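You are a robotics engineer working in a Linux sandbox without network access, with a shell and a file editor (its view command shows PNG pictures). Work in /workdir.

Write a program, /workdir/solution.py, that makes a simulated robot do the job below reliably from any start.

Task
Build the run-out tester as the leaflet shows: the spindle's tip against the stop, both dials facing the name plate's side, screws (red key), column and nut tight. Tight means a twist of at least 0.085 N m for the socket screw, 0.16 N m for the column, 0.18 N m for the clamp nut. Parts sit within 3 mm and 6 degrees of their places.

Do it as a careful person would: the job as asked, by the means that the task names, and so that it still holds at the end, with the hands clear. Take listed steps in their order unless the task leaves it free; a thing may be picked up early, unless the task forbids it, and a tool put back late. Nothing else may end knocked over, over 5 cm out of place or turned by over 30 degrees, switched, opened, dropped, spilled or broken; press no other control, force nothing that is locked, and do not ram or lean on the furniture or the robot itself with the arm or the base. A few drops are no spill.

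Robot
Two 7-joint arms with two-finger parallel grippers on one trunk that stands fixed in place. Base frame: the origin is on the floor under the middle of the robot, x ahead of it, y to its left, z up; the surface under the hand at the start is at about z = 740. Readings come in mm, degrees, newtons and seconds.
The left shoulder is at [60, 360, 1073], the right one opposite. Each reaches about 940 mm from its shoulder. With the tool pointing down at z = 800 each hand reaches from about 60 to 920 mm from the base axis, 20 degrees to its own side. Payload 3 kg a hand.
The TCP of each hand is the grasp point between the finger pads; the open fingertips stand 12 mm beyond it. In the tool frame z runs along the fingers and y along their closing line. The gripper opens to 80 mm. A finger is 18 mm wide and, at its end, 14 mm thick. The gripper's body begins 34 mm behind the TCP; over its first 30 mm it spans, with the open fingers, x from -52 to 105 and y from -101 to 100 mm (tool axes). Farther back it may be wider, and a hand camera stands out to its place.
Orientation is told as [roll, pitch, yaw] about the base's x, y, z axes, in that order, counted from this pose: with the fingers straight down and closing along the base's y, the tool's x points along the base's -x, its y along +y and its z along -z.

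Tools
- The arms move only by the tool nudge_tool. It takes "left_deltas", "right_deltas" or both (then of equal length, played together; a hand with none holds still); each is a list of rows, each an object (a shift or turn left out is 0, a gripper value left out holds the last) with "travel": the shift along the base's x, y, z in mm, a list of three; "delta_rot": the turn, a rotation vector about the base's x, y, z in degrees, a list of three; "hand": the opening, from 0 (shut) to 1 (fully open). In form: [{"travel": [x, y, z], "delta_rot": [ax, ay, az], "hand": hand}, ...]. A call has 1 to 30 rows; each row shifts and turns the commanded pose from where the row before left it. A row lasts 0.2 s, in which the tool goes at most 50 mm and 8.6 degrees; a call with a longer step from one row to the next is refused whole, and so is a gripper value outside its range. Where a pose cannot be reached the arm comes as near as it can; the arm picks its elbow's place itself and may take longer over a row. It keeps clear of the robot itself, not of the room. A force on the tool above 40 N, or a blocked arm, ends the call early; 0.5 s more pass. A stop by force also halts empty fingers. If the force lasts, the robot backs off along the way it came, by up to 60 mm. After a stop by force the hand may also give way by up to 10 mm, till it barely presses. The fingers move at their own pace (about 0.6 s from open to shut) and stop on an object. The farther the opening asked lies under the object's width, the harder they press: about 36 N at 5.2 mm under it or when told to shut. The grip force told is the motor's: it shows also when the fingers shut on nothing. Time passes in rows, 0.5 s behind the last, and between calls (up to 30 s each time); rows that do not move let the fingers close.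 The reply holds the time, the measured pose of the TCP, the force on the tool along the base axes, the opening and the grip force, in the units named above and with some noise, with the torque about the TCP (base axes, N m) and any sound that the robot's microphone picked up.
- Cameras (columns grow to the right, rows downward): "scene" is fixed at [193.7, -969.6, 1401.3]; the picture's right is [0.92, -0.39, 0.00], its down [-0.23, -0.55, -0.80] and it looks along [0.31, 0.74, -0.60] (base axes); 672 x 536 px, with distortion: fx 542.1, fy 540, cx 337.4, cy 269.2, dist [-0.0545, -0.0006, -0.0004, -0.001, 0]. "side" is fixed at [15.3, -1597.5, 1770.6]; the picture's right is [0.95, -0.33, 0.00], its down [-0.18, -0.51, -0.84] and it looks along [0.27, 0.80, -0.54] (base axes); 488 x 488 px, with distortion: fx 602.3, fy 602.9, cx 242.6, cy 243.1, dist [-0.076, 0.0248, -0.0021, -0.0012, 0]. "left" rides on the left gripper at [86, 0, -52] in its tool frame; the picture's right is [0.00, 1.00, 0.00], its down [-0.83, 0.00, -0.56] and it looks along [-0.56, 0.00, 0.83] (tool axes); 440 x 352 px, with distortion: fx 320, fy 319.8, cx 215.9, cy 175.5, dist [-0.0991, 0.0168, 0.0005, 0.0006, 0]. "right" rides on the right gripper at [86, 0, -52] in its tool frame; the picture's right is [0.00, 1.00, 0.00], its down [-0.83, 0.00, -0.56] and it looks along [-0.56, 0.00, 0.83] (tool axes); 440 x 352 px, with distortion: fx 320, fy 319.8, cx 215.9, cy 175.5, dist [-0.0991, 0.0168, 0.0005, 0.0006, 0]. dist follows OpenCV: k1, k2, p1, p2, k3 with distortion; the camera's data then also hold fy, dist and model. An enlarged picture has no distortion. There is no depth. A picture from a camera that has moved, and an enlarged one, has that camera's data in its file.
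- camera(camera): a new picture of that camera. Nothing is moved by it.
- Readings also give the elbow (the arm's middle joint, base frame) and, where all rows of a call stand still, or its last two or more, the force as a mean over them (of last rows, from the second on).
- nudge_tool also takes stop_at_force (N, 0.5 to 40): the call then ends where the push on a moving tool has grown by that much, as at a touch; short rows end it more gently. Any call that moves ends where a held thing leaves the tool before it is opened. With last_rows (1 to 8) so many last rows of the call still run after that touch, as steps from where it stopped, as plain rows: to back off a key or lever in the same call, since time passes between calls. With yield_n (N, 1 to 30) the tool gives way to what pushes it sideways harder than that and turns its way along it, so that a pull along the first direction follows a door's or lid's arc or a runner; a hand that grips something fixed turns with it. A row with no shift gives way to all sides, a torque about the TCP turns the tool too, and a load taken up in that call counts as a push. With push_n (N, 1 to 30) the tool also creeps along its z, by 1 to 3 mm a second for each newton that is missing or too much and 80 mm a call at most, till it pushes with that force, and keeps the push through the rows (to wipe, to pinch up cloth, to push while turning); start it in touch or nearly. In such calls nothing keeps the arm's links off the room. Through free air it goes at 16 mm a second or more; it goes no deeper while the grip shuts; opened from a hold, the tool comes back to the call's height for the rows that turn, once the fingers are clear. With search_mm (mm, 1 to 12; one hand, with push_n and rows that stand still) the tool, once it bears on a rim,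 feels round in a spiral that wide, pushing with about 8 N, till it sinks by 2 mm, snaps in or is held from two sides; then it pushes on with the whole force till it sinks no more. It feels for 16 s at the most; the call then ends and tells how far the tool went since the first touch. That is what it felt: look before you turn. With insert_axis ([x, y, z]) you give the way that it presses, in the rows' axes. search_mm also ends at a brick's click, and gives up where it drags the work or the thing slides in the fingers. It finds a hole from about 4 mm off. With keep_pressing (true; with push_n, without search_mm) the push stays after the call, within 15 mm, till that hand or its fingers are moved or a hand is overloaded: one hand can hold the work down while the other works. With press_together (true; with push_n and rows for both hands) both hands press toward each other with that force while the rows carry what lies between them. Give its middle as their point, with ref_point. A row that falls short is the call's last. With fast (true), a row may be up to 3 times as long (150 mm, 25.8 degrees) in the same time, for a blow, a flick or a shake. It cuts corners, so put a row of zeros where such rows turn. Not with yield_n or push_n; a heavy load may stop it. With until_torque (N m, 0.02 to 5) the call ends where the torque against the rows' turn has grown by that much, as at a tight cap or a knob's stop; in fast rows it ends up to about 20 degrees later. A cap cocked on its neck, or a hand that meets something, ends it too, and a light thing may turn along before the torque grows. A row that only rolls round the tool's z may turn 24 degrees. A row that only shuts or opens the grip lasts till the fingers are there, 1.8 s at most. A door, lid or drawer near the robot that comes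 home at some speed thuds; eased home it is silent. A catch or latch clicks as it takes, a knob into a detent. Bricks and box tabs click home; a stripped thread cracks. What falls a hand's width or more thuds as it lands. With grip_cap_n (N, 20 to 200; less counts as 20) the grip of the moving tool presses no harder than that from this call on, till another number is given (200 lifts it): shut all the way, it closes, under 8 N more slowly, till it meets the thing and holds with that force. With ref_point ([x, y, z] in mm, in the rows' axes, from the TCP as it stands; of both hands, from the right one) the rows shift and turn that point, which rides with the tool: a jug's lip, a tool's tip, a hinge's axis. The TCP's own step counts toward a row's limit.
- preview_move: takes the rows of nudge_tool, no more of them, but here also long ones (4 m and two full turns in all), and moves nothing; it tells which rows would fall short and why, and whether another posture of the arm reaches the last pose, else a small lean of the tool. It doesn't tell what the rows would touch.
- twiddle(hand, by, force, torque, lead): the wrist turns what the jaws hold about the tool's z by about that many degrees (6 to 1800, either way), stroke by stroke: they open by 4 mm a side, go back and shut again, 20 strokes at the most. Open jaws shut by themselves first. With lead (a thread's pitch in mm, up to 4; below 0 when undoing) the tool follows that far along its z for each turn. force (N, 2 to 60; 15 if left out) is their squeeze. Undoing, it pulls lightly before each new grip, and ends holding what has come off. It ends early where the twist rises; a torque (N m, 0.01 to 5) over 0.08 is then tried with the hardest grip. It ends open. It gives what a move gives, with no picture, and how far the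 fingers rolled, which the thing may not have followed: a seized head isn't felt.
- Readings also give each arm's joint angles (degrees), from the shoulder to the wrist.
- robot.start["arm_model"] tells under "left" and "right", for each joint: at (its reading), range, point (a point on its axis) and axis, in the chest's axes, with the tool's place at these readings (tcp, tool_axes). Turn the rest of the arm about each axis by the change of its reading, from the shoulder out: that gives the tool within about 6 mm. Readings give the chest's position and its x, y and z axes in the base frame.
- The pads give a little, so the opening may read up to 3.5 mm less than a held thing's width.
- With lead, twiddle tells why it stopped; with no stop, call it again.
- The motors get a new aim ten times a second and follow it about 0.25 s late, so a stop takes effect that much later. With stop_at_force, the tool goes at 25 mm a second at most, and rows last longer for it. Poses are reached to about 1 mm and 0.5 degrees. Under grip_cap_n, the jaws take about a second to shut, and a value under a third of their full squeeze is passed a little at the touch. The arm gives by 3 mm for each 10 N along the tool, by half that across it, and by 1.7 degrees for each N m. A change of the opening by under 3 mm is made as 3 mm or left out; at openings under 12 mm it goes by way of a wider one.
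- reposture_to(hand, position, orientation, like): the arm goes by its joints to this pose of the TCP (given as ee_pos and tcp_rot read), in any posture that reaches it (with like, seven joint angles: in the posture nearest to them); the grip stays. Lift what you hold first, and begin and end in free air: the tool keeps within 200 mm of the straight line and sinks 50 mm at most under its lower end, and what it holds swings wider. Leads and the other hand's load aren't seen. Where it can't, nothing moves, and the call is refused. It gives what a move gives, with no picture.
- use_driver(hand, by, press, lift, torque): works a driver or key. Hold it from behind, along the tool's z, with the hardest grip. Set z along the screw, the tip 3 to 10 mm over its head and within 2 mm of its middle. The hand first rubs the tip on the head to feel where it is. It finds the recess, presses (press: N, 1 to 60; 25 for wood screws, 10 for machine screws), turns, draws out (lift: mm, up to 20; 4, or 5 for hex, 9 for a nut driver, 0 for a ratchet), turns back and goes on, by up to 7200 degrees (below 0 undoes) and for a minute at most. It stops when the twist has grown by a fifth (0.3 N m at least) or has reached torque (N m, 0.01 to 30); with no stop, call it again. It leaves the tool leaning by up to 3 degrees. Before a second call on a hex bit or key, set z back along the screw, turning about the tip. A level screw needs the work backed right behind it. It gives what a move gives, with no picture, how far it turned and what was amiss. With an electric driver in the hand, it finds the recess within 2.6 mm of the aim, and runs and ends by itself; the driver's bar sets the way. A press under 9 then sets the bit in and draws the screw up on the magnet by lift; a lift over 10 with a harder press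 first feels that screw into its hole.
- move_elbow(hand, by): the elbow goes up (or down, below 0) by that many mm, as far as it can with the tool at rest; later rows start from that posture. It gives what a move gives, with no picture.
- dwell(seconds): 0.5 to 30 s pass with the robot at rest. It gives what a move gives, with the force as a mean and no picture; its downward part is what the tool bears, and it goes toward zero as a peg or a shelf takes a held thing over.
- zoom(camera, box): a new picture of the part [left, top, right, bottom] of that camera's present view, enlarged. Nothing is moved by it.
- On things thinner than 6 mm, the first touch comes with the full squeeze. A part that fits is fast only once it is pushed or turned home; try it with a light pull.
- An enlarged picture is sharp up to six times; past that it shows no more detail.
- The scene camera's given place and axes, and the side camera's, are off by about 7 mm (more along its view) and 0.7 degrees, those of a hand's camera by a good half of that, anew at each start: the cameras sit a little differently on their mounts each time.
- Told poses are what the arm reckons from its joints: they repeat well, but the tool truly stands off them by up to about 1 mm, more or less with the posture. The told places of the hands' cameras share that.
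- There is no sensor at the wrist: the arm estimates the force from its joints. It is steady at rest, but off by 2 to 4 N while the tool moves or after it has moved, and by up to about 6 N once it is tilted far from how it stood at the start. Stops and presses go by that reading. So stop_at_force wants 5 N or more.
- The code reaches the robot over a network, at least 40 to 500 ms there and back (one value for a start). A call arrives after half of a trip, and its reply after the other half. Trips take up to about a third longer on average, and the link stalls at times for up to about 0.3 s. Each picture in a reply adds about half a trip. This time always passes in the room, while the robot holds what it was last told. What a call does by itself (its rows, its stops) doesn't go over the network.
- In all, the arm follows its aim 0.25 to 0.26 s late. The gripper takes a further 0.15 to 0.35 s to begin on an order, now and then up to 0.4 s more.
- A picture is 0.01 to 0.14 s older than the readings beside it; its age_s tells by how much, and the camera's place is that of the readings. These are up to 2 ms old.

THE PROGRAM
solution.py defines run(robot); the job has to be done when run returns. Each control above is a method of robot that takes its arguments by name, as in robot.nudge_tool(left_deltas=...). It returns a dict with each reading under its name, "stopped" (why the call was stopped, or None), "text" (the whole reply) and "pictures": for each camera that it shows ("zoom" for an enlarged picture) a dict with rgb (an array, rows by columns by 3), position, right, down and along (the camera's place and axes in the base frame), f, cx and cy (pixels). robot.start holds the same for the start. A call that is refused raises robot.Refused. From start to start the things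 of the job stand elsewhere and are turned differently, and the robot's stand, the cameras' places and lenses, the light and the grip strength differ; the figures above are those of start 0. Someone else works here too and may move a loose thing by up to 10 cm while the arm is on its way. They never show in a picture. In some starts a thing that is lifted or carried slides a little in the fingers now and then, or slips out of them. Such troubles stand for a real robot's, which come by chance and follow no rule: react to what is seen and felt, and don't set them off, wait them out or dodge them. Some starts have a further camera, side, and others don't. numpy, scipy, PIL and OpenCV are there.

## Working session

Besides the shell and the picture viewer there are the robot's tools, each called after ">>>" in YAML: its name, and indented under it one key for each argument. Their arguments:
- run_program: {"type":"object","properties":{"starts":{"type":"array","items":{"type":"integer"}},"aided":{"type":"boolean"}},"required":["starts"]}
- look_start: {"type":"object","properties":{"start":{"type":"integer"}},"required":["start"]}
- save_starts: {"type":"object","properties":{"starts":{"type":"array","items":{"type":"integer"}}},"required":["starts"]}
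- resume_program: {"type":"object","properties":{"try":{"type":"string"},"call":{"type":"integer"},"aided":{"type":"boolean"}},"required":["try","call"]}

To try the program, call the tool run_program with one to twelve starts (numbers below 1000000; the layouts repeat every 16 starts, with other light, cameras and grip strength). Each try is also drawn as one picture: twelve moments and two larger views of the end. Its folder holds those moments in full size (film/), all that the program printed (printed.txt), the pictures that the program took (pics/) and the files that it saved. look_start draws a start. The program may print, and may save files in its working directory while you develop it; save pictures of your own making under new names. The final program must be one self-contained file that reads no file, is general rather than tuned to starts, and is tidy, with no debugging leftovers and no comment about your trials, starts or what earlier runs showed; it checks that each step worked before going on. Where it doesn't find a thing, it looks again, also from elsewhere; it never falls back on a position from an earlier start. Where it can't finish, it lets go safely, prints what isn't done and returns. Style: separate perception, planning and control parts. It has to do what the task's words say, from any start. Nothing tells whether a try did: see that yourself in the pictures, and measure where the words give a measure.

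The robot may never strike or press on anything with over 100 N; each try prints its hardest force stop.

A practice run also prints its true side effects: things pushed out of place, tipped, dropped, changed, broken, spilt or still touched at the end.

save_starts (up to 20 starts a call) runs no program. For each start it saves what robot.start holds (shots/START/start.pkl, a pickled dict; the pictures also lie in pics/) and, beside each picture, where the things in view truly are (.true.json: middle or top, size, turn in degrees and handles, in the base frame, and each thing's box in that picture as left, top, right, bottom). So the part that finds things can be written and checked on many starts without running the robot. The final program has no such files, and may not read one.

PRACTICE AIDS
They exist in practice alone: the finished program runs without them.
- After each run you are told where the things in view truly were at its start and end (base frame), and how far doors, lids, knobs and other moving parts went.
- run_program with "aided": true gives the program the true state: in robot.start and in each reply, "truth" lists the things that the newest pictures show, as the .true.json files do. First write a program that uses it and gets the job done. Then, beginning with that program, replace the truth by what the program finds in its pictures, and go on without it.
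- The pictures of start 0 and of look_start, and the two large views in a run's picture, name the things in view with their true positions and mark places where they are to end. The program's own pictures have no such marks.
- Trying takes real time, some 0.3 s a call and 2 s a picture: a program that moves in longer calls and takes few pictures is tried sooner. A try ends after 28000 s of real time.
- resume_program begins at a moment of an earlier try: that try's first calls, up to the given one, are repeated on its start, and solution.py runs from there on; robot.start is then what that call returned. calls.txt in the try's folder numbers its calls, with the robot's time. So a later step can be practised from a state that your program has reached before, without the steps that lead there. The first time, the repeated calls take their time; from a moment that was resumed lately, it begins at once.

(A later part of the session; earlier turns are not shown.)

```bash
cd /workdir && cat src/00_head.py src/10_geometry.py src/20_models.py src/25_leaflet.py
```

```text
"""Builds the run-out tester with two arms and their hand cameras."""

import contextlib
import itertools
from collections import Counter
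from dataclasses import dataclass, field, replace
from functools import cached_property, lru_cache

import cv2
import numpy as np
from scipy.spatial import ConvexHull, cKDTree
from scipy.spatial.transform import Rotation
# ======================================================================================
# Geometry: poses are 4 x 4 matrices, lengths millimetres, angles degrees
# ======================================================================================

X, Y, Z = np.eye(3)


def unit(v):
    v = np.asarray(v, float)
    return v / np.maximum(np.linalg.norm(v, axis=-1, keepdims=True), 1e-12)


def turn(axis, degrees):
    """The rotation matrix of a turn about an axis."""
    return cv2.Rodrigues(unit(axis) * np.radians(degrees))[0]


def aligning(a, b):
    """The smallest rotation that takes the direction a to b."""
    axis = np.cross(unit(a), unit(b))
    return turn(axis if np.linalg.norm(axis) > 1e-9 else frame(a, X)[:, 0], angle_between(a, b))


def rotvec(R):
    return Rotation.from_matrix(R).as_rotvec(degrees=True)


def angle_between(a, b):
    return float(np.degrees(np.arccos(np.clip(unit(a) @ unit(b), -1, 1))))


def pose(p=(0, 0, 0), R=None):
    T = np.eye(4)
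    T[:3, 3] = p
    if R is not None:
        T[:3, :3] = R
    return T


def spin(axis, degrees):
    """The pose that is only a turn."""
    return pose(R=turn(axis, degrees))


def frame(z, x):
    """The rotation whose z axis is z and whose x axis is as near to x as can be."""
    z = unit(z)
    x = np.asarray(x, float) - z * (z @ x)
    if np.linalg.norm(x) < 1e-6:
        x = np.cross(z, X if abs(z[0]) < 0.9 else Y)
    x = unit(x)
    return np.column_stack([x, np.cross(z, x), z])


def inverse(T):
    return pose(-T[:3, :3].T @ T[:3, 3], T[:3, :3].T)


def apply(T, points):
    return np.asarray(points, float) @ T[:3, :3].T + T[:3, 3]


def shifted(T, d):
    """The pose moved by d along the base's axes."""
    return pose(T[:3, 3] + d, T[:3, :3])


def backed(T, distance):
    """The pose moved back along its own z axis."""
    return shifted(T, -distance * T[:3, 2])


def twisted(T, step, about):
    """The pose moved by step[:3] and turned by step[3:] (radians) about a point."""
    R = cv2.Rodrigues(np.asarray(step[3:], float))[0]
    return pose(R @ (T[:3, 3] - about) + about + np.asarray(step[:3]), R @ T[:3, :3])


def arc(T, about, angle, step):
    """The poses of a turn about the vertical through a point, from T (left out) on, at most step degrees apart."""
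    return [twisted(T, (0, 0, 0, 0, 0, np.radians(a)), about) for a in np.linspace(0, angle, int(np.ceil(abs(angle) / step)) + 1)[1:]]


def gap(A, B):
    """The distance and the angle between two poses."""
    cosine = (np.trace(A[:3, :3].T @ B[:3, :3]) - 1) / 2
    return float(np.linalg.norm(A[:3, 3] - B[:3, 3])), float(np.degrees(np.arccos(np.clip(cosine, -1, 1))))


def heading(v):
    return float(np.degrees(np.arctan2(v[1], v[0])))


def rectangle(xs, ys, z):
    return np.array([[xs[0], ys[0], z], [xs[1], ys[0], z], [xs[1], ys[1], z], [xs[0], ys[1], z]], float)


def thinned(points, step):
    """One point for each cell of a grid."""
    return points[np.unique(np.floor(points / step).astype(int), axis=0, return_index=True)[1]]


def scatter(triangles, count):
    """Points spread evenly over triangles, and the number of the triangle that each lies on."""
    a, b, c = triangles.transpose(1, 0, 2)
    areas = np.cumsum(np.linalg.norm(np.cross(b - a, c - a), axis=1))
    k = np.arange(count) + 0.5
    on = np.searchsorted(areas, k / count * areas[-1])
    u, v = np.sqrt(k * 0.754878 % 1)[:, None], (k * 0.569840 % 1)[:, None]
    return a[on] * (1 - u) + b[on] * u * (1 - v) + c[on] * u * v, on


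class Shape:
    """A rigid thing: edges and coloured spots for the cameras, convex solids for sight lines and room."""

    FACETS = 14

    def __init__(self, spacing, colour):
        self.spacing, self.colour = spacing, colour
        self.points, self.tangents = np.zeros((0, 3)), np.zeros((0, 3))
        self.limb_centres, self.limb_axes, self.limb_radii = np.zeros((0, 3)), np.zeros((0, 3)), np.zeros(0)
        self.planes, self.first_plane = np.zeros((0, 4)), []
        self.solids, self.holes = [], []

    def paint(self, colour):
        """Sets the colour of the solids that are added next."""
        self.colour = colour
        return self

    def _steps(self, length, least=1):
        n = max(least, int(round(length / self.spacing)))
        return (np.arange(n) + 0.5) / n

    def _edge(self, points, tangents):
        self.points = np.vstack([self.points, points])
        self.tangents = np.vstack([self.tangents, np.broadcast_to(tangents, np.shape(points))])

    def solid(self, corners):
        hull = ConvexHull(corners)
        self.first_plane.append(len(self.planes))
        self.planes = np.vstack([self.planes, np.unique(hull.equations.round(4), axis=0)])
        self.solids.append((hull, self.colour))
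        return self

    def line(self, a, b):
        a, b = np.asarray(a, float), np.asarray(b, float)
        self._edge(a + np.outer(self._steps(np.linalg.norm(b - a)), b - a), unit(b - a))
        return self

    def loop(self, corners):
        for a, b in zip(corners, np.roll(corners, -1, axis=0)):
            self.line(a, b)
        return self

    def circle(self, centre, radius, axis=Z):
        R = frame(axis, X)
        a = 2 * np.pi * self._steps(2 * np.pi * radius, least=12)
        self._edge(centre + radius * (np.outer(np.cos(a), R[:, 0]) + np.outer(np.sin(a), R[:, 1])),
                   np.outer(-np.sin(a), R[:, 0]) + np.outer(np.cos(a), R[:, 1]))
        return self

    def prism(self, outline, along, pieces=None):
        """An outline swept along a vector; pieces lists its convex parts by corner numbers."""
        outline = np.asarray(outline, float)
        self.loop(outline).loop(outline + along)
        for corner in outline:
            self.line(corner, corner + along)
        for piece in pieces or [range(len(outline))]:
            self.solid(np.vstack([outline[list(piece)], outline[list(piece)] + along]))
        return self

    def box(self, xs, ys, zs):
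        return self.prism(rectangle(xs, ys, zs[0]), Z * (zs[1] - zs[0]))

    def turned(self, *sections, centre=(0, 0, 0), axis=Z):
        """Coaxial cylinders, each as (radius, from, to, chamfer at from, chamfer at to)."""
        R, centre = frame(axis, X), np.asarray(centre, float)
        a = 2 * np.pi * np.arange(self.FACETS) / self.FACETS
        ring = np.outer(np.cos(a), R[:, 0]) + np.outer(np.sin(a), R[:, 1])
        for radius, z0, z1, c0, c1 in sections:
            for r, z in ((radius - c0 / 2, z0 + c0 / 2), (radius - c1 / 2, z1 - c1 / 2)):
                self.circle(centre + z * R[:, 2], r, axis)
            rims = [(radius - c0, z0), (radius, z0 + c0), (radius, z1 - c1), (radius - c1, z1)]
            self.solid(np.vstack([centre + z * R[:, 2] + r * ring for r, z in rims]))
            self.sides(centre + (z0 + c0) * R[:, 2], centre + (z1 - c1) * R[:, 2], radius)
        return self

    def sides(self, a, b, radius):
        """The two outlines of a cylinder from a to b, which depend on where it is seen from."""
        centres = a + np.outer(self._steps(np.linalg.norm(b - a)), b - a)
        for side in (radius, -radius):
            self.limb_centres = np.vstack([self.limb_centres, centres])
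            self.limb_axes = np.vstack([self.limb_axes, np.tile(unit(b - a), (len(centres), 1))])
            self.limb_radii = np.append(self.limb_radii, np.full(len(centres), side))
        return self

    def rounded_box(self, xs, ys, zs, radius):
        inner = np.array(list(itertools.product(*((low + radius, high - radius) for low, high in (xs, ys, zs)))))
        for a, b in itertools.combinations(inner, 2):
            if np.count_nonzero(a - b) == 1:
                self.sides(a, b, radius)
        ways = unit([way for way in itertools.product((-1, 0, 1), repeat=3) if any(way)])
        return self.solid((inner[:, None] + radius * ways).reshape(-1, 3))

    def hole(self, centre, radius):
        self.holes.append((np.asarray(centre, float), radius))
        return self.circle(self.holes[-1][0], radius)

    @cached_property
    def corners(self):
        return np.vstack([hull.points[hull.vertices] for hull, _ in self.solids])

    @cached_property
    def cores(self):
        """The middles of the solids."""
        return np.array([hull.points[hull.vertices].mean(0) for hull, _ in self.solids])

    @cached_property
    def centre(self):
        return (self.corners.min(0) + self.corners.max(0)) / 2

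    @cached_property
    def radius(self):
        return float(np.linalg.norm(self.corners - self.centre, axis=1).max())

    @cached_property
    def skin(self):
        """Points along the edges of all solids."""
        step = 2.0 if self.radius < 100 else 4.0
        lines = [self.corners]
        for hull, _ in self.solids:
            for face, neighbours in enumerate(hull.neighbors):
                for k, other in enumerate(neighbours):
                    if other > face and hull.equations[face, :3] @ hull.equations[other, :3] < 0.999:
                        a, b = hull.points[np.delete(hull.simplices[face], k)]
                        lines.append(np.linspace(a, b, int(np.linalg.norm(b - a) / step) + 2))
        return thinned(np.vstack(lines), 0.8 * step)

    @cached_property
    def bottoms(self):
        """The directions, in the shape's axes, that point down when it lies at rest."""
        weight = np.average(self.cores, axis=0, weights=[hull.volume for hull, _ in self.solids])
        faces = ConvexHull(self.corners).equations
        feet = weight - faces[:, :3] * (faces[:, :3] @ weight + faces[:, 3])[:, None]
        return faces[(feet @ faces[:, :3].T + faces[:, 3]).max(axis=1) < 1e-3, :3]

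    @cached_property
    def spots(self):
        """Spots on the outside: their places, normals and colours, and the area that each stands for."""
        triangles = np.vstack([hull.points[hull.simplices] for hull, _ in self.solids])
        normals = np.vstack([hull.equations[:, :3] for hull, _ in self.solids])
        colours = np.concatenate([np.full(len(hull.simplices), colour) for hull, colour in self.solids])
        points, on = scatter(triangles, 360)
        outside = self.distance(points + 0.1 * normals[on]) > 0.05
        area = sum(hull.area for hull, _ in self.solids) / len(points)
        return points[outside], normals[on][outside], colours[on][outside], area

    def outline(self, eye, stride=1):
        """The edge points that show from eye, with their tangents; the sides of cylinders included."""
        ray = eye - self.limb_centres
        ray -= self.limb_axes * np.sum(ray * self.limb_axes, axis=1, keepdims=True)
        sine = np.clip(np.abs(self.limb_radii) / (np.linalg.norm(ray, axis=1) + 1e-9), 0, 1)[:, None]
        ray = unit(ray)
        limbs = (self.limb_centres + np.abs(self.limb_radii)[:, None] * sine * ray
                 + self.limb_radii[:, None] * np.sqrt(1 - sine ** 2) * np.cross(self.limb_axes, ray))
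        points = np.vstack([self.points, limbs])[::stride]
        tangents = np.vstack([self.tangents, self.limb_axes])[::stride]
        seen = ~self.hides(points, eye) & (np.abs(np.sum(unit(eye - points) * tangents, axis=1)) < 0.96)
        return points[seen], tangents[seen]

    def face(self, eye):
        """The spots that show from eye, with their normals, their colours and the areas that they cover."""
        points, normals, colours, area = self.spots
        facing = np.sum(unit(eye - points) * normals, axis=1)
        seen = facing > 0.1
        seen[seen] = ~self.hides(points[seen], eye)
        return points[seen], normals[seen], colours[seen], area * facing[seen]

    def halo(self, eye, points, tangents, width):
        """Points a little outside the silhouette, beside those of the edge points that lie on it."""
        aside = width * unit(np.cross(points - eye, tangents))
        beside = np.vstack([points + aside, points - aside])
        return beside[~self.hides(beside + unit(beside - eye) * 2 * self.radius, eye, -0.6 * width)]

    def hides(self, points, eye, shrink=0.15):
        """Which points lie in or behind this shape as seen from eye; the camera's own housing hides nothing."""
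        eye = eye + 30 * unit(points - eye)
        normals = self.planes[:, :3].astype(np.float32)
        depth = -(points.astype(np.float32) @ normals.T + (self.planes[:, 3] + shrink).astype(np.float32))
        slope = (eye - points).astype(np.float32) @ normals.T
        slope[np.abs(slope) < 1e-6] = 1e-6
        t = depth / slope
        enter = np.maximum.reduceat(np.where(slope < 0, t, 0), self.first_plane, axis=1)
        leave = np.minimum.reduceat(np.where(slope > 0, t, 1), self.first_plane, axis=1)
        return (leave > enter).any(axis=1)

    def distance(self, points):
        """A lower bound of the points' distance from the shape, negative inside."""
        d = points @ self.planes[:, :3].T + self.planes[:, 3]
        return np.maximum.reduceat(d, self.first_plane, axis=1).min(axis=1)
# ======================================================================================
# Models: the kit, its surroundings and the hand. A part's z axis points up once it is built in
# ======================================================================================

DARK, LIGHT, GREEN, GOLD, BLUE, RED, WOOD, BENCH, GREY = COLOURS = range(9)
SOFT = -1       # stands for the colour of cloth, which may be brushed

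TABLE_Z, BOARD_Z, BASE_Z = 740.0, 750.0, 762.0
POCKET_XS, POCKET_DEPTH, VEE_Y, SCREW_Y = (-50.0, 38.0), 5.0, -22.0, -51.0
COLUMN_XY, ROD_XY, STOP_XY = (-6.0, 48.0), (-6.0, 14.0), (-72.5, VEE_Y)
KEY_BLOCK_HEIGHT = 50.0


def base_shape():
    shape = Shape(3, GREY).box((-100, 100), (-75, 75), (-14, 0)).box((-104, 104), (-79, 79), (-22, -14))
    shape.spacing = 1.5
    for x in POCKET_XS:
        shape.loop(rectangle((x - 7.3, x + 7.3), (-60.3, -6.7), 0))
    for xy, radius in ((COLUMN_XY, 4.9), (ROD_XY, 4.1), (STOP_XY, 4.1)):
        shape.hole((*xy, 0), radius)
    return shape


def vee_board_shape():
    shape = Shape(4, WOOD).box((-135, 135), (-155, 155), (-10, 0))
    shape.box((-110, 110), (11, 39), (0, 20.5)).box((60, 110), (-104, -76), (0, KEY_BLOCK_HEIGHT))
    for x, ys in itertools.product((-50, 34), ((94, 104.5), (115.5, 126))):
        shape.box((x - 4, x + 4), ys, (0, 25))
    shape.spacing = 2
    return shape.hole((-85, 25, 20.5), 3.3).hole((-35, 25, 20.5), 3.3)


def gauge_board_shape():
    shape = Shape(4, WOOD).box((-135, 135), (-155, 155), (-10, 0))
    shape.box((-110, 110), (96.5, 124.5), (0, 46)).box((50, 110), (2, 38), (0, 16.5))
    for x in (-86.5, -20):
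        shape.box((x - 4, x + 4), (-135, -50.5), (0, 10))
    shape.spacing = 2
    for x, y, radius, height in ((0, 20, 8, 12), (-70, 20, 3.5, 5), (80.5, -90.5, 3.5, 5)):
        shape.turned((radius, 0, height, 0, 0), centre=(x, y, 0))
    for centre, radius in (((-70, 110.5, 46), 4.5), ((0, 110.5, 46), 4.5), ((80, 20, 16.5), 5.4)):
        shape.hole(centre, radius)
    return shape


def leaflet_shape():
    sheet = rectangle((-210, 210), (0, 297), 0) @ turn(X, 63).T
    return Shape(8, GREY).loop(sheet).solid(np.vstack([sheet, rectangle((-210, 210), (0, 135), 0)]))


def vee_shape():
    profile = [(15, 0), (15, 34), (7, 34), (0, 27), (-7, 34), (-15, 34), (-15, 9.4), (-38, 9.4), (-38, 0)]
    shape = Shape(1.2, GREEN).prism([(-7, y, z) for y, z in profile], X * 14, [(0, 1, 2, 3), (0, 3, 4, 5, 6), (0, 6, 7, 8)])
    return shape.circle(np.array([0, -29, 9.4]), 3.3).circle(np.array([0, -29, 0]), 3.3)


def arm_shape():
    outline = [(-16, 16), (16, 16), (16, -60), (36, -60), (36, -80), (-36, -80), (-36, -60), (-16, -60)]
    shape = Shape(2, BLUE).prism([(x, y, 0) for x, y in outline], Z * 12, [(0, 1, 2, 7), (3, 4, 5, 6)])
    for (x, y, radius), z in itertools.product(((0, 0, 9.3), (0, -34, 4.3), (-23, -70, 4.2), (23, -70, 4.2)), (0, 12)):
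        shape.circle(np.array([x, y, z]), radius)
    return shape


def dial_shape():
    shape = Shape(1.5, LIGHT).turned((20, -9, 6.6, 0.7, 0), (18.8, 8.5, 9.2, 0, 0), axis=-Y)
    shape.turned((7, -26, -19, 0.4, 0), (4, -48, -26, 0.8, 0), (1.6, -68, -48, 1, 0))
    return shape.paint(DARK).turned((21, 6.6, 9, 0, 0.4), axis=-Y).turned((3.25, 19.5, 28, 0, 0.5))


def key_shape():
    return Shape(2, RED).rounded_box((-33, 33), (-7.5, 7.5), (97, 112), 4).paint(DARK).turned((2.6, 0, 97, 0, 0))


def ring_shape(colour, bore, *sections):
    shape = Shape(1.2, colour).turned(*sections)
    return shape.circle(Z * sections[0][1], bore).circle(Z * sections[-1][2], bore)


@dataclass(eq=False)
class Kind:
    """A sort of thing. round: alike all round its z axis; flip: an axis about which half a turn changes nothing."""
    name: str
    shape: Shape
    colour: int
    count: int = 1
    round: bool = False
    flip: np.ndarray = None

    def likenesses(self, T):
        """The poses that look just like T, the most upright first; turns of a round thing are left out."""
        if self.flip is None:
            return [T]
        flipped = T @ pose(self.shape.centre) @ spin(self.flip, 180) @ pose(-self.shape.centre)
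        return [T, flipped] if T[2, 2] >= flipped[2, 2] - 1e-9 else [flipped, T]


@dataclass(eq=False)
class Thing:
    """Something in the room. T is its pose, or None while its place is not known."""
    kind: Kind
    T: np.ndarray = None
    score: float = 0.0

    @property
    def shape(self):
        return self.kind.shape

    @property
    def centre(self):
        return apply(self.T, self.shape.centre)

    def distance_to(self, other):
        points = np.vstack([self.shape.skin[::3], self.shape.cores])
        return float(other.shape.distance(apply(inverse(other.T) @ self.T, points)).min())


BASE = Kind("base", base_shape(), GREY)
VEE_BOARD = Kind("vee board", vee_board_shape(), WOOD)
GAUGE_BOARD = Kind("gauge board", gauge_board_shape(), WOOD)
LEAFLET = Kind("leaflet", leaflet_shape(), GREY)
VEE = Kind("vee block", vee_shape(), GREEN, count=2)
SCREW = Kind("socket screw", Shape(0.7, DARK).turned((2.85, 0, 16, 0.8, 0), (4.95, 16, 22, 0.3, 0.5)),
             DARK, count=2, round=True)
KEY = Kind("key", key_shape(), RED)
ROD = Kind("guide rod", Shape(1.5, LIGHT).turned((4, 0, 100, 1, 1)), LIGHT, round=True, flip=X)
STOP = Kind("end stop", Shape(1.2, GOLD).turned((4, 0, 14, 1, 0), (6, 14, 52, 0, 0.8)), GOLD, round=True)
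SPINDLE = Kind("spindle", Shape(1.5, LIGHT).turned((4, 0, 114, 1, 0), (5.9, 114, 140, 0.5, 1)), LIGHT, round=True)
COLUMN = Kind("column", Shape(1.5, LIGHT).turned((4.8, -12.5, 0, 1, 0), (14.3, 0, 12, 0.7, 0.7), (9, 12, 73, 0, 1),
                                                 (3.8, 73, 94, 0, 1)), LIGHT, round=True)
SLEEVE = Kind("sleeve", ring_shape(DARK, 9.4, (14, 0, 50, 0.6, 0.6)), DARK, round=True, flip=X)
ARM = Kind("gauge arm", arm_shape(), BLUE, flip=Y)
WASHER = Kind("washer", ring_shape(GOLD, 4.4, (14, 0, 8, 0.6, 0.6)), GOLD, round=True, flip=X)
NUT = Kind("clamp nut", ring_shape(DARK, 4.1, (10, 0, 5, 0.5, 0), (16.2, 5, 20, 0.7, 0.7)), DARK, round=True)
DIAL = Kind("dial", dial_shape(), LIGHT, count=2)
PARTS = (ARM, KEY, VEE, STOP, WASHER, DIAL, COLUMN, SPINDLE, ROD, SLEEVE, NUT, SCREW)
HOME = {kind: VEE_BOARD if kind in (VEE, SCREW, KEY, ROD, STOP, SPINDLE) else GAUGE_BOARD for kind in PARTS}

# Where the boards hold a part when it is stowed.
HOLDERS = {
    KEY: [(VEE_BOARD, pose((85, -90, 0)))],
    ROD: [(VEE_BOARD, pose((85, 25, 0)))],
    STOP: [(VEE_BOARD, pose((25, 25, 6)))],
    SPINDLE: [(VEE_BOARD, pose((-70, 110, 20), frame(X, Y)))],
    SCREW: [(VEE_BOARD, pose((x, 25, 4.5))) for x in (-85, -35)],
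    ARM: [(GAUGE_BOARD, pose((-20, -92.5, 10), turn(Z, -90)))],
    COLUMN: [(GAUGE_BOARD, pose((80, 20, 16.5)))],
    DIAL: [(GAUGE_BOARD, pose((x, 110.5, 72), turn(Z, yaw))) for x in (-70, 0) for yaw in (0, 180)],
}

CAMERA_IN_TOOL = pose((86, 0, -52), frame((-0.5623, 0, 0.8269), Y))

# Edges on the side of a fingertip that faces the camera, as (mm from the pad's face, z) at both ends.
FINGER_MARKS = (((9.2, -5), (9.2, 7)), ((14.3, -5), (14.3, 7)), ((1, 8.95), (8, 8.95)), ((10, 9.15), (13, 9.15)),
                ((1, -6.2), (6.5, -6.2)))


def hand_shape(opening):
    """The gripper, its camera and the last link, in the tool's frame. Its edges are marks on the fingertips."""
    return hand_kind(round(opening)).shape


@lru_cache(maxsize=None)
def hand_kind(opening):
    shape = Shape(3, DARK)
    for sign in (-1, 1):
        def slab(half_x, inner, outer, z):
            return rectangle((-half_x, half_x), (sign * (opening / 2 + inner), sign * (opening / 2 + outer)), z)
        shape.solid(np.vstack([slab(6.5, 0, 13, 12), slab(9, 0, 14.5, 9.5), slab(9, 0, 14.5, -6)]))
        shape.solid(np.vstack([slab(9, 6, 14.5, -6), slab(10.5, 16, 26, -23)]))
        shape.solid(np.vstack([slab(10.5, 11, 26, -23), slab(10.5, 11, 26, -34)]))
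    shape.box((-21, 21), (-102, 102), (-100, -34)).box((-52, -21), (-15, 15), (-100, -40))
    shape.solid(np.array([(x, y, z) for y in (-14, 14) for x, z in ((90, -46), (112, -68), (96, -83), (73, -62))]))
    shape.solid(np.array([(x, y, z) for y in (-7, 7) for x, z in ((21, -89), (21, -104), (80, -66), (85, -78))]))
    shape.turned((46, -215, -100, 0, 0)).box((-15, 15), (-104, -60), (-122, -100))
    shape.solid(np.vstack([rectangle((0, 100), (-32, 32), z) for z in (-148, -110)]) @ turn(Z, 135).T)
    shape.spacing = 0.8
    for sign, ends in itertools.product((-1, 1), FINGER_MARKS):
        shape.line(*((9, sign * (opening / 2 + y), z) for y, z in ends))
    return Kind("hand", shape, DARK)
# ======================================================================================
# Models: what the leaflet shows
# ======================================================================================

@dataclass
class Thread:
    """A part's thread: how far it is screwed in, its pitch, and the twist (N m) at which it is tight.

    One that is turned by hand is gripped at grip_height, where it is width across, and tightened at pace degrees a row."""
    length: float
    pitch: float
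    twist: float
    grip_height: float = None
    width: float = None
    pace: float = None

    @property
    def opening(self):
        return self.width + 8


@dataclass(eq=False)
class Seat:
    """Where a part goes, in the base's frame.

    entry: how far it is let down after it could first touch; mates: the kinds of parts that guide it;
    finished: whether it has been tightened, or pushed home, where it needs that."""
    kind: Kind
    T: np.ndarray
    entry: float
    mates: tuple = ()
    thread: Thread = None
    part: Thing = None
    finished: bool = False

    @property
    def by_hand(self):
        return bool(self.thread and self.thread.width)

    @property
    def loose(self):
        """The part's pose before it is screwed in or pushed home."""
        return shifted(self.T, self.thread.length * Z if self.thread else 2.0 * X if self.kind is SPINDLE else 0)

    def poses(self):
        """The poses in which the part may be put in. The column's leave room for a first stroke beside the rod."""
        if self.kind is COLUMN:
            return [self.loose @ spin(Z, yaw) for yaw in (105, 120, 135, 285, 300, 315)]
        return same_poses(self.kind, self.loose)


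def leaflet_steps():
    """The seats of each of the leaflet's steps, in its order."""
    on_column = lambda z: pose((*COLUMN_XY, z))
    return [
        [Seat(VEE, pose((x, VEE_Y, -POCKET_DEPTH)), POCKET_DEPTH) for x in POCKET_XS],
        [Seat(SCREW, pose((x, SCREW_Y, -11.6)), 9.4, (), Thread(6.0, 1.0, 0.085)) for x in POCKET_XS],
        [Seat(ROD, pose((*ROD_XY, -14)), 14), Seat(STOP, pose((*STOP_XY, -14)), 14)],
        [Seat(SPINDLE, pose((STOP_XY[0] + 6, VEE_Y, 27.66), frame(X, Z)), 6)],
        [Seat(COLUMN, on_column(0), 6.2, (), Thread(6.3, 1.5, 0.16, 67.5, 18, 20))],
        [Seat(SLEEVE, on_column(12), 82, (COLUMN,))],
        [Seat(ARM, on_column(62), 32, (COLUMN, ROD))],
        [Seat(WASHER, on_column(74), 20, (COLUMN,))],
        [Seat(NUT, on_column(82), 6, (COLUMN,), Thread(6.0, 1.25, 0.18, 18, 32.4, 4))],
        [Seat(DIAL, pose((x, VEE_Y, 100)), 42, (ARM,)) for x in (-29, 17)],
    ]
```

```bash
cd /workdir && cat src/55_world.py src/60_grasps.py
```

```text
# ======================================================================================
# Planning: what is on the bench, and the room that it leaves
# ======================================================================================

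class Failure(Exception):
    """A step did not work."""


def over(fixture, points):
    """Which points lie over the base or a board."""
    half = (98, 73) if fixture.kind is BASE else (133, 153)
    return (np.abs(apply(inverse(fixture.T), points)[..., :2]) < half).all(axis=-1)


class World:
    """The things on the bench, as far as they are known."""

    def __init__(self):
        self.base = Thing(BASE)
        self.boards, self.scenery = [], []
        self.parts = [Thing(kind) for kind in PARTS for _ in range(kind.count)]
        self.built = []

    @property
    def fixtures(self):
        return [self.base] + self.boards + self.scenery

    def known(self, *but):
        return [part for part in self.parts if part.T is not None and part not in but]

    def things(self, *but):
        return [thing for thing in self.fixtures + self.parts if thing.T is not None and thing not in but]

    def loose(self, kind=None):
        return [part for part in self.parts if part not in self.built and kind in (None, part.kind)]

    def holders(self, kind):
        return [board.T @ T for board in self.boards for holder, T in HOLDERS.get(kind, ()) if board.kind is holder]

    def unseen(self):
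        """Stand-ins, in their holders, for the parts whose place is not known."""
        return [Thing(part.kind, T) for part in self.parts if part.T is None for T in self.holders(part.kind)]

    def move(self, fixture, T):
        """Gives a fixture a new pose; what is built on the base, or lies on a board, goes with it."""
        riders = self.built if fixture is self.base else \
            [part for part in self.known(*self.built) if over(fixture, part.centre) and part.centre[2] < BOARD_Z + 58]
        for part in riders:
            part.T = T @ inverse(fixture.T) @ part.T
        fixture.T = T

    @property
    def front(self):
        """The x at which the boards begin, a little way in from the bench's edge."""
        return min(apply(board.T, board.shape.corners)[:, 0].min() for board in self.boards)

    def near_edge(self, point):
        return point[0] < self.front + 70

    def on_bench(self, points):
        """Which points lie near the boards or the base, and not before the bench's edge."""
        near = [thing.shape.distance(apply(inverse(thing.T), points)) < 170 for thing in self.boards + [self.base]]
        return np.any(near, axis=0) & (points[:, 0] > self.front - 60)

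    def set_down(self, part):
        """Corrects the lean and the height of a part that all but rests on a board or the bench."""
        down, bottoms = -part.T[2, :3], part.shape.bottoms
        if part.kind.round:
            bottoms = np.column_stack([np.outer(np.hypot(*bottoms.T[:2]), unit(down[:2] + 1e-9)), bottoms[:, 2]])
        bottom = part.T[:3, :3] @ bottoms[np.argmax(bottoms @ down)]
        if angle_between(bottom, -Z) < max(3.5, 120 / part.shape.radius):
            part.T = pose(part.centre, aligning(bottom, -Z) @ part.T[:3, :3]) @ pose(-part.shape.centre)
        corners = apply(part.T, part.shape.corners)
        height = (corners[:, 2] - self.floor(corners)).min()
        if -3 < height < 1.2:
            part.T = shifted(part.T, -height * Z)

    def floor(self, points):
        """The height of the bench, the board or the base under each point."""
        return np.select([over(fixture, points) for fixture in [self.base] + self.boards], [BASE_Z, BOARD_Z, BOARD_Z], TABLE_Z)


class Room:
    """The free room among some things, and beside the links of an arm."""

    def __init__(self, things, links=np.zeros((0, 3))):
        self.links = links
        self.items = [(thing.shape, inverse(thing.T), apply(thing.T, thing.shape.skin)) for thing in things]
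        self.lows = np.array([skin.min(0) for *_, skin in self.items]).reshape(-1, 3)
        self.highs = np.array([skin.max(0) for *_, skin in self.items]).reshape(-1, 3)

    def near(self, low, high):
        return [self.items[i] for i in np.flatnonzero(((self.lows < high) & (self.highs > low)).all(axis=1))]

    def around(self, shape, T, most=15.0):
        """How far a shape at a pose is from everything, up to most; below 0 it collides."""
        corners, back = apply(T, shape.corners), inverse(T)
        low, high = corners.min(0) - most, corners.max(0) + most
        least = min(most, corners[:, 2].min() - TABLE_Z)
        if len(self.links):
            least = min(least, shape.distance(apply(back, self.links)).min() - LINK_RADIUS)
        for other, other_back, skin in self.near(low, high):
            if least < -1:
                break
            skin = skin[((skin > low) & (skin < high)).all(axis=1)]
            least = min(least, other.distance(apply(other_back, corners)).min(),
                        shape.distance(apply(back, skin)).min() if len(skin) else most)
        return least

    def around_links(self, links, most=15.0):
        """The same for the links of an arm."""
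        reach = LINK_RADIUS + most
        gaps = [reach, links[:, 2].min() - TABLE_Z]
        for other, back, skin in self.near(links.min(0) - reach, links.max(0) + reach):
            close = links[other.distance(apply(back, links)) < reach]
            if len(close):
                gaps.append(np.linalg.norm(skin[::4, None] - close, axis=2).min() if other.radius < 200 else
                            other.distance(apply(back, close)).min())
        if len(self.links):
            gaps.append(np.linalg.norm(links[:, None] - self.links, axis=2).min() - LINK_RADIUS)
        return min(gaps) - LINK_RADIUS

    def posture(self, chain, T):
        """The easiest posture that reaches a pose with its links clear, or None."""
        return next((q for q in chain.postures(T) if self.around_links(chain.links(q)) > 12), None)


def lying_on(part, others):
    """Those of the others that lifting the part would lift or tip."""
    def hit(other):
        room = Room([other])
        now = room.around(part.shape, shifted(part.T, 3 * Z))
        return min(room.around(part.shape, shifted(part.T, rise * Z)) for rise in (7, 12, 20, 35)) < min(now, -1.0) \
            or now < -2.5

    return [other for other in others if other.centre[2] > part.centre[2] - 8 and hit(other)]


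def resting_places(world, part, count=16):
    """Poses in which a part could be laid aside, on a board or between the two, with free room round them."""
    bottoms = part.shape.bottoms @ part.T[:3, :3].T
    level = aligning(bottoms[np.argmin(bottoms[:, 2])], -Z) @ part.T[:3, :3]
    body = (part.shape.skin - part.shape.centre) @ level.T
    plan_view = thinned(body * (1, 1, 0), 5)
    things = world.things(part) + world.unseen()
    skins = np.vstack([apply(thing.T, thing.shape.skin) for thing in things])
    right, left = sorted(board.centre[1] for board in world.boards)
    on_boards = [apply(board.T, (x, y, 0)) for board in world.boards for x in range(-105, 106, 15) for y in range(-120, 121, 15)]
    between = [(x, y, TABLE_Z) for x in range(400, 680, 15) for y in np.arange(right, left, 15)]
    rated = []
    for spots in (np.array(on_boards), np.array(between)):
        empty = [thing.shape.distance(apply(inverse(thing.T), spots + 5 * Z)) > 3 for thing in things]
        spots = spots[np.all(empty, axis=0) & (spots[:, 0] > max(400, world.front + 70))]
        if len(spots):
            clutter = cKDTree(skins[skins[:, 2] > spots[0, 2] - 3, :2])
            away = np.linalg.norm(spots - part.centre, axis=1)
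            for yaw in (0, 45, -45, 90, -90):
                outline = plan_view @ turn(Z, yaw).T
                free = clutter.query((spots[:, None] + outline)[..., :2], distance_upper_bound=45)[0].min(axis=1).clip(0, 45)
                rated += [(away[i] / 25 - free[i], spots[i], yaw) for i in np.flatnonzero((free > 8) & (away > 40))]
    chosen = []
    for _, spot, yaw in sorted(rated, key=lambda entry: entry[0]):
        if len(chosen) < count and all(np.linalg.norm(spot - other) > 40 or yaw != turned for other, turned in chosen):
            chosen.append((spot, yaw))
    return [pose(spot - body[:, 2].min() * Z, turn(Z, yaw) @ level) @ pose(-part.shape.centre) for spot, yaw in chosen]
# ======================================================================================
# Planning: how a part is taken, handed over and put in
# ======================================================================================

STAND_OFF = 45.0            # the straight way into and out of a grasp
FINGER_GAPS = ((6.0, 0.0), (3.5, 0.5), (2.0, 1.3))      # between each open finger and the part, with its cost
PAD_SPOTS = ((0, 3, 0.0), (0, 6, 0.2), (0, 8, 0.6), (0, 9.5, 1.2), (4.5, 7.5, 1.0), (-4.5, 7.5, 1.0))
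HAND_OVER_COST = 3.5
PUSH_RUN_UP = 9.0           # how far behind the spindle's place the fingers come down


def along_axis(width, *stations):
    """Pinches across a round part, for (place on its axis, cost) pairs."""
    return [((0, 0, z), Y, width, cost) for z, cost in stations]


# Where a part can be pinched: (point, closing line, width, cost).
PINCHES = {
    VEE: [((0, -2, 19), X, 14, 0), ((0, -26, 4.7), X, 14, 1.2), ((0, 0, 24), Y, 30, 0.4), ((0, -11.5, 5), Y, 53, 1.5),
          ((0, 10, 17), Z, 34, 1.2), ((0, -10, 17), Z, 34, 1.2), ((0, -28, 4.7), Z, 9.4, 1.5)],
    SCREW: along_axis(9.9, (19, 0), (20, 0.3)) + along_axis(5.7, (5, 0.2), (3, 0.4)) + [((0, 0, 11), Z, 22, 1.5)],
    KEY: [((0, 0, 104.5), Y, 15, 0), ((0, 0, 70), Y, 5.2, 2), ((0, 0, 70), X, 5.2, 2)],
    ROD: along_axis(8, (86, 0), (70, 0.2), (50, 0.3)),
    STOP: along_axis(12, (41, 0), (28, 0.3)) + along_axis(8, (4, 1)),
    SPINDLE: along_axis(8, *((z, abs(z - 78) / 50) for z in range(36, 101, 8))) + along_axis(11.8, (127, 0.8)),
    COLUMN: along_axis(18, (62, 0), (66, 0.3), (70, 1), (48, 0.1), (35, 0), (24, 0)) + along_axis(28.6, (6, 1))
    + along_axis(7.6, (84, 2.5)),
    SLEEVE: along_axis(28, (42, 0), (45, 0.3), (25, 0), (11, 0.2)) + [((0, 0, 25), Z, 50, 1.2)],
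    ARM: [((0, y, 6), X, 32, abs(y + 30) / 40) for y in (-48, -34, -17, 0)]
    + [((x, -70, 6), Y, 20, 1.5) for x in (-27, 27)] + [((0, y, 6), Z, 12, 1) for y in (-70, -48, -17)],
    WASHER: along_axis(28, (4, 0)) + [((8, 0, 4), Z, 8, 0.6)],
    NUT: along_axis(32.4, (12.5, 0), (15, 0.3)) + along_axis(20, (2.5, 1)) + [((0, 0, 10), Z, 20, 0.8)],
    DIAL: [((0, 0, z), Y, 18.2, 0) for z in (2, 9)] + [((0, 0, 0), turn(Y, a) @ X, 41, 0.3 + abs(a) / 60) for a in (0, 25, -25, 50, -50)]
    + [((0, 0, -37), turn(Z, a) @ X, 8, 0.9) for a in range(0, 180, 15)],
}


@dataclass(eq=False)
class Grasp:
    """A way to hold a part: T is the tool's pose in the part's frame. A family differs only in the way of approach."""
    T: np.ndarray
    width: float
    cost: float
    rough: bool = False
    family: tuple = ()

    @property
    def coaxial(self):
        return self.T[2, 2] < -0.9985 and np.hypot(*self.T[:2, 3]) < 2.5


@lru_cache(maxsize=None)
def grasps(kind):
    """The grasps that a kind's pinches allow, from all sides."""
    found = []
    for point, closing, width, cost in PINCHES[kind]:
        angles = range(0, 360, 15) if not kind.round or point[0] else (0,) if closing is Z else range(0, 181, 15)
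        for angle, side in itertools.product(angles, (1, -1)):
            approach = turn(closing, angle) @ frame(closing, -Z)[:, 0]
            R = frame(approach, np.cross(side * closing, approach))
            found += [Grasp(pose(point - R @ (x, 0, z), R), width, cost + extra + 0.15 * (angle % 90 != 0),
                            family=(point, width, x, z)) for x, z, extra in PAD_SPOTS]
    return found


def rough_grasps(part):
    """Grasps from above at any angle, in which the part turns as the jaws shut: good enough to drag it out."""
    found, skin = [], apply(part.T, part.shape.skin)
    offsets = np.arange(-part.shape.radius - 3, part.shape.radius + 4, 2.5 if part.shape.radius < 15 else 6)
    for yaw, pitch, offset in itertools.product(range(0, 360, 15), (0, 20, -20), offsets):
        R = tool_rotation(yaw, pitch)
        T = pose(part.centre + offset * unit(R[:, 0] * (1, 1, 0)), R)
        T[2, 3] += skin[:, 2].min() + 0.5 - apply(T, hand_shape(10).corners)[:, 2].min()
        between = apply(inverse(T), skin)
        between = between[np.abs(between[:, 0]) < 9.5]
        if len(between) and np.ptp(between[:, 0]) > 6 and np.ptp(between[:, 1]) < 62:
            T = T @ pose(Y * (between[:, 1].min() + between[:, 1].max()) / 2)
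            found.append(Grasp(inverse(part.T) @ T, np.ceil(np.ptp(between[:, 1])),
                               1 + abs(offset) / part.shape.radius + np.ptp(between[:, 1]) / part.shape.radius, True))
    return found


@lru_cache(maxsize=None)
def way_is_free(kind, grasp, finger_gap):
    """Whether the open fingers get in and out past the part itself, and only the pads touch it when they shut."""
    skin, hand = apply(inverse(grasp.T), kind.shape.skin), hand_shape(grasp.width + 2 * finger_gap)
    return (grasp.rough or hand_shape(grasp.width + 2).distance(skin).min() > 0.3) and \
        all(hand.distance(skin + d * Z).min() > 0.6 * min(finger_gap, 3.5) for d in (0, 8, 18, 30, STAND_OFF))


def same_poses(kind, T, step=15):
    """The poses that a part cannot tell from T; those of a round part include the ones with a level y axis."""
    if not kind.round:
        return kind.likenesses(T)
    level = lambda P: pose(P[:3, 3], frame(P[:3, 2], Z if abs(P[2, 2]) < 0.99 else X))
    return [level(P) @ spin(Z, angle) for P in kind.likenesses(T) for angle in range(0, 360, step)]


@dataclass(eq=False)
class Contact:
    """An arm's tool at a part, with the opening at which it comes or goes and its posture."""
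    arm: object
    grasp: Grasp
    part_pose: np.ndarray
    opening: float
    posture: np.ndarray
    cost: float

    @property
    def T(self):
        return self.part_pose @ self.grasp.T


@dataclass
class Plan:
    """Take, give and receive (None without a hand-over), and put."""
    cost: float
    take: Contact
    put: Contact
    give: Contact = None
    receive: Contact = None


class Site:
    """The ways in which the hands can get at a part in any of some poses. They are worked out when asked for."""

    def __init__(self, kind, ways, poses, things, lean_cost, rise, shunned=()):
        self.kind, self.poses, self.rise, self.shunned = kind, poses, rise, shunned
        self.room = Room([thing for thing in things if thing.kind.colour != SOFT])
        self.soft = Room([thing for thing in things if thing.kind.colour == SOFT])
        downward = -np.array(poses)[:, 2, :3] @ np.array([grasp.T[:3, 2] for grasp in ways]).T
        lean = np.degrees(np.arccos(np.clip(downward.T, -1, 1)))
        self.bounds = dict(zip(ways, np.where(lean < 66, lean_cost * (lean / 30) ** 2, np.inf)))
        self.least = {grasp: bounds.min() for grasp, bounds in self.bounds.items()}
        self.fit = lru_cache(maxsize=None)(self.fit)
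        self.best = lru_cache(maxsize=None)(self.best)

    def fit(self, grasp, p):
        """The cost of the tightness round a grasp at the pose number p, and the best opening there."""
        T = self.poses[p] @ grasp.T
        best = np.inf, None
        for finger_gap, cost in FINGER_GAPS:
            hand = hand_shape(grasp.width + 2 * finger_gap)
            if cost < best[0] and self.room.around(hand, T, 1) > -0.5 and way_is_free(self.kind, grasp, finger_gap):
                free = 5.0
                for step in [shifted(T, Z * z) for z in (4, 15, *range(30, int(self.rise), 20))] + \
                            [backed(T, d) for d in (12, 25, STAND_OFF)]:
                    free = min(free, self.room.around(hand, step, 5)) if free > 0.5 else free
                if free > 0.5:
                    cost += 0.12 * (5 - free) ** 2 + (self.soft.items != [] and self.soft.around(hand, T, 1) < 0)
                    best = min(best, (cost, grasp.width + 2 * finger_gap))
        return best

    def best(self, grasp, arm):
        """The best contact of an arm by a grasp, or None."""
        best, bounds = None, self.bounds[grasp]
        for p in np.argsort(bounds):
            if bounds[p] + 0.15 >= (best.cost if best else np.inf):
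                break
            T = self.poses[p] @ grasp.T
            cost, opening = self.fit(grasp, p)
            cost += bounds[p] + sum(5.0 for other, S in self.shunned if other is arm and
                                            (np.array(gap(S, T)) < (12, 25)).all())
            if cost < (best.cost if best else np.inf):
                q = self.room.posture(arm.chain, T)
                if q is not None and cost + arm.chain.strain(q) < (best.cost if best else np.inf):
                    best = Contact(arm, grasp, self.poses[p], opening, q, cost + arm.chain.strain(q))
        return best


class Planner:
    """Finds the cheapest way to bring a part to one of some poses."""

    def __init__(self, world, arms):
        self.world, self.arms = world, arms

    def plan(self, part, goals, rise, coaxial=False, shunned=()):
        """rise: how far above its goal the part comes in; shunned: (arm, tool pose) pairs that have failed."""
        takes = Site(part.kind, grasps(part.kind), same_poses(part.kind, part.T), self.world.things(part), 0.5, 20, shunned)
        puts = self.puts(part, goals, rise, coaxial)
        best = self.direct(takes, puts)
        if best is None or best.cost > HAND_OVER_COST + 1:
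            limit = best.cost if best else np.inf
            best = self.handed(self.contacts(takes, 0.8, limit), puts, limit) or best
        return best

    def pass_on(self, arm, goals, rise, coaxial):
        """A plan in which an arm hands the part that it holds to the other, or None."""
        held = Contact(arm, arm.grasp, arm.load.T, arm.pinch + 7, arm.joints, 0)
        return self.handed([(0, held)], self.puts(arm.load, goals, rise, coaxial), np.inf)

    def puts(self, part, goals, rise, coaxial):
        ways = [grasp for grasp in grasps(part.kind) if grasp.coaxial or not coaxial]
        return Site(part.kind, ways, goals, self.world.things(part), 1.6, rise)

    def aside(self, part, shunned=()):
        """A plan to lay a part down in the open, or None."""
        kind, things, places = part.kind, self.world.things(part), resting_places(self.world, part)
        for ways, poses in ((grasps(kind), same_poses(kind, part.T)), (rough_grasps(part), [part.T])):
            ways = [Grasp(inverse(part.T) @ P @ grasp.T, grasp.width, grasp.cost, grasp.rough)
                    for P in poses for grasp in ways if (P @ grasp.T)[2, 2] < -0.7]
            if ways and places:
                plan = self.direct(Site(kind, ways, [part.T], things, 0.5, 20, shunned), Site(kind, ways, places, things, 0.5, 20))
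                if plan:
                    return plan
        return None

    def put(self, arm, goals, rise):
        """The best contact at one of some poses for the part that an arm holds, or None."""
        part, grasp = arm.load, arm.grasp
        return Site(part.kind, [grasp], goals, self.world.things(part), 1.6, rise).best(grasp, arm)

    def strokes(self, part, thread):
        """The best arm to screw a part down from above: that arm, its posture and pose where a stroke begins, and
        the angle of a stroke."""
        room, hand, step = Room(self.world.things(part)), hand_shape(thread.opening), 7.5
        tools = [pose(apply(part.T, thread.grip_height * Z), tool_rotation(-step * k)) for k in range(round(360 / step))]
        free = [min(room.around(hand, shifted(T, z * Z), 3) for z in (-thread.length, 0, 15)) > 2 for T in tools]
        options = []
        for arm, first in itertools.product(self.arms, range(1, len(tools))[::2]):
            q = start = room.posture(arm.chain, tools[first]) if free[first - 1] and free[first] else None
            strain = 0.0
            for count in range(1, 17 if q is not None else 0):
                k = (first + count) % len(tools)
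                q = arm.chain.trace(q, [tools[k]]) if free[k] else None
                if q is None or arm.chain.margin(q)[6] < 12:
                    break
                strain = max(strain, arm.chain.strain(q), arm.chain.strain(start))
                options.append((strain - count * step / 40, (arm, start, tools[first], count * step)))
        options = [option for option in options if option[1][3] >= 40]
        if not options:
            raise Failure(f"there is no room to turn the {part.kind.name}")
        return min(options, key=lambda option: option[0])[1]

    def pusher(self, seat):
        """The best arm to push the spindle's thick end with its shut fingers: that arm, its posture, and the tool's
        pose in the base's frame at which the spindle is home."""
        base, room, options = self.world.base, Room(self.world.things(seat.part)), []
        end = apply(seat.T, seat.kind.shape.corners[:, 2].max() * Z)
        for arm, yaw, lean in itertools.product(self.arms, (0, 180), (0, 15, 30, 42)):
            R = turn(Y, lean) @ tool_rotation(yaw)
            touch = pose(end - R @ (9 if yaw == 0 else -9, 0, 8 if lean == 0 else 9.5), R)
            tools = [base.T @ shifted(touch, (back, 0, up)) for back, up in ((-2, 0), (PUSH_RUN_UP, 0), (5, 20), (5, STAND_OFF))]
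            q = room.posture(arm.chain, tools[1]) if min(room.around(hand_shape(0), T, 4) for T in tools) > 3 else None
            options += [] if q is None else [(arm.chain.strain(q) + lean / 60, (arm, q, touch))]
        if not options:
            raise Failure("the spindle's end is out of reach")
        return min(options, key=lambda option: option[0])[1]

    def crossing(self, contact):
        """The cost of reaching over to the other arm's side."""
        return max(0.0, -contact.T[1, 3] * np.sign(contact.arm.chain.points[1, 1]) + 60) / 150

    def direct(self, takes, puts):
        """The best plan in which one hand takes and puts the part, or None."""
        bound = lambda grasp: 1.5 * grasp.cost + takes.least[grasp] + puts.least[grasp]
        best = None
        for grasp in sorted(puts.least, key=bound):
            if bound(grasp) + 0.3 >= (best.cost if best else np.inf):
                break
            for arm in self.arms:
                take = takes.best(grasp, arm)
                put = take and puts.best(grasp, arm)
                if put:
                    cost = 1.5 * grasp.cost + take.cost + put.cost + self.crossing(take)
                    if best is None or cost < best.cost:
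                        best = Plan(cost, take, put)
        return best

    def contacts(self, site, weight, limit):
        """The best few contacts of each family at a site, with their costs; the grasp's own counts by weight."""
        bound = lambda grasp: weight * grasp.cost + site.least[grasp]
        found, taken = [], Counter()
        for grasp in sorted(site.least, key=bound):
            if bound(grasp) + HAND_OVER_COST >= limit:
                break
            if taken[grasp.family] < 8:
                contacts = list(filter(None, (site.best(grasp, arm) for arm in self.arms)))
                found += [(weight * grasp.cost + contact.cost + self.crossing(contact), contact) for contact in contacts]
                taken[grasp.family] += bool(contacts)
        return found

    def handed(self, takes, site, limit):
        """The best plan with a hand-over from one of the rated contacts takes that costs less than limit, or None."""
        puts = takes and self.contacts(site, 1.2, limit - min(cost for cost, _ in takes))
        if not puts:
            return None
        turns = same_poses(site.kind, np.eye(4), 45)
        tools = np.array([[P @ put.grasp.T for P in turns] for _, put in puts])
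        widths = np.array([[put.grasp.width] for _, put in puts])
        costs = np.array([[cost + a + HAND_OVER_COST for a, _ in puts] for cost, _ in takes])
        possible = np.array([tips_apart(take.grasp, tools, widths) & [[put.arm is not take.arm] for _, put in puts]
                             for _, take in takes]) & (costs < limit)[:, :, None]
        choices = np.argwhere(possible)
        best, tried = None, 0
        for t, p, k in choices[np.argsort(costs[choices[:, 0], choices[:, 1]], kind="stable")][:6000]:
            (_, take), (_, put), cost = takes[t], puts[p], costs[t, p]
            if cost + 0.3 >= limit or tried > (10 if best else 60):
                break
            tightness, opening = hands_apart(take.grasp, put.grasp, tuple(turns[k].ravel()))
            if cost + tightness < limit:
                tried += 1
                meeting = self.meeting(site.room, take, put, turns[k], opening)
                if meeting and cost + tightness + meeting[0].cost + meeting[1].cost < limit:
                    limit = cost + tightness + meeting[0].cost + meeting[1].cost
                    best = Plan(limit, take, put, *meeting)
        return best

    def meeting(self, room, take, put, P, opening):
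        """The two contacts of a hand-over, low over a free spot of the bench; or None."""
        giver, taker = take.grasp.T[:3, 2], (P @ put.grasp.T)[:3, 2]
        across = -np.sign(take.arm.chain.points[1, 1]) * Y
        level = frame(across, -Z) @ frame(giver - taker, giver + taker).T

        def contacts(point, R):
            T = pose(point, R) @ pose(-take.grasp.T[:3, 3])
            found = []
            for arm, grasp, part_pose, width in ((take.arm, take.grasp, T, take.grasp.width + 7), (put.arm, put.grasp, T @ P, opening)):
                tool = part_pose @ grasp.T
                q = room.posture(arm.chain, tool) if room.around(hand_shape(width), tool, 25) > 20 else None
                if q is None or room.posture(arm.chain, backed(tool, STAND_OFF)) is None:
                    return None
                found.append(Contact(arm, grasp, part_pose, width, q,
                                     0.5 * arm.chain.strain(q) + 0.4 * max(tool[2, 2] + 0.7, 0)))
            links = [contact.arm.chain.links(contact.posture) for contact in found]
            return found if Room([], links[0]).around_links(links[1]) > 10 else None

        rolls = (0, 30, -30, 60, -60) if angle_between(giver, taker) < 150 else range(0, 360, 45)
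        turns = [turn(Z, yaw) @ turn(Y, roll) @ level for yaw in (0, 30, -30) for roll in rolls]
        rated = [(found[0].cost + found[1].cost, R) for R, found in ((R, contacts((480, 0, 980), R)) for R in turns) if found]
        spots = sorted(itertools.product((420, 480, 540), (-180, -90, 0, 90, 180), (860, 900, 940, 980)),
                       key=lambda p: p[2] - min(np.linalg.norm(p[:2] - self.world.base.centre[:2]), 170) + 0.1 * abs(p[1]))
        for cost, R in sorted(rated, key=lambda entry: entry[0])[:1]:
            for spot in spots:
                found = contacts(spot, R)
                if found and found[0].cost + found[1].cost < cost + 0.4:
                    return found
        return None


def tips_apart(giver, tools, widths):
    """A quick test of many tool poses on a part: whether their fingertips stay off those of a hand that holds it."""
    T = inverse(giver.T) @ tools
    apart = T[..., 2, 2] < 0.55
    for x, side, out, z in itertools.product((-6.5, 0, 6.5), (-1, 1), (1, 12), (12, 2)):
        p = T[..., :3, 3] + x * T[..., :3, 0] + (side * (widths / 2 + out))[..., None] * T[..., :3, 1] + z * T[..., :3, 2]
        apart &= (np.abs(p[..., 0]) > 10.5) | (p[..., 2] > 13) | (np.abs(np.abs(p[..., 1]) - giver.width / 2 - 7) > 9)
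    return apart


@lru_cache(maxsize=None)
def hands_apart(giver, taker, likeness):
    """The cost of the tightness between two hands on one part, and the opening for the one that takes it."""
    T = inverse(giver.T) @ np.reshape(likeness, (4, 4)) @ taker.T
    if T[2, 2] > 0.55:
        return np.inf, None
    high = shifted(np.eye(4), 2 * TABLE_Z * Z)
    for finger_gap, cost in FINGER_GAPS[:2]:
        free = 6.0
        moves = [(giver.width, taker.width + 2 * finger_gap, backed(T, d)) for d in (0, 10, 22, STAND_OFF)]
        moves += [(giver.width + 7, taker.width, shifted(T, d * Z)) for d in (0, 10, 22, STAND_OFF)]
        for giver_opening, taker_opening, P in moves:
            if free > 2.4:
                free = min(free, hand_room(round(giver_opening)).around(hand_shape(taker_opening), high @ P, 6))
        if free > 2.4:
            return cost + 0.15 * (6 - free) ** 2, taker.width + 2 * finger_gap
    return np.inf, None


@lru_cache(maxsize=None)
def hand_room(opening):
    """The room round a hand that stands far above the bench."""
    return Room([Thing(hand_kind(opening), pose(2 * TABLE_Z * Z))])
```

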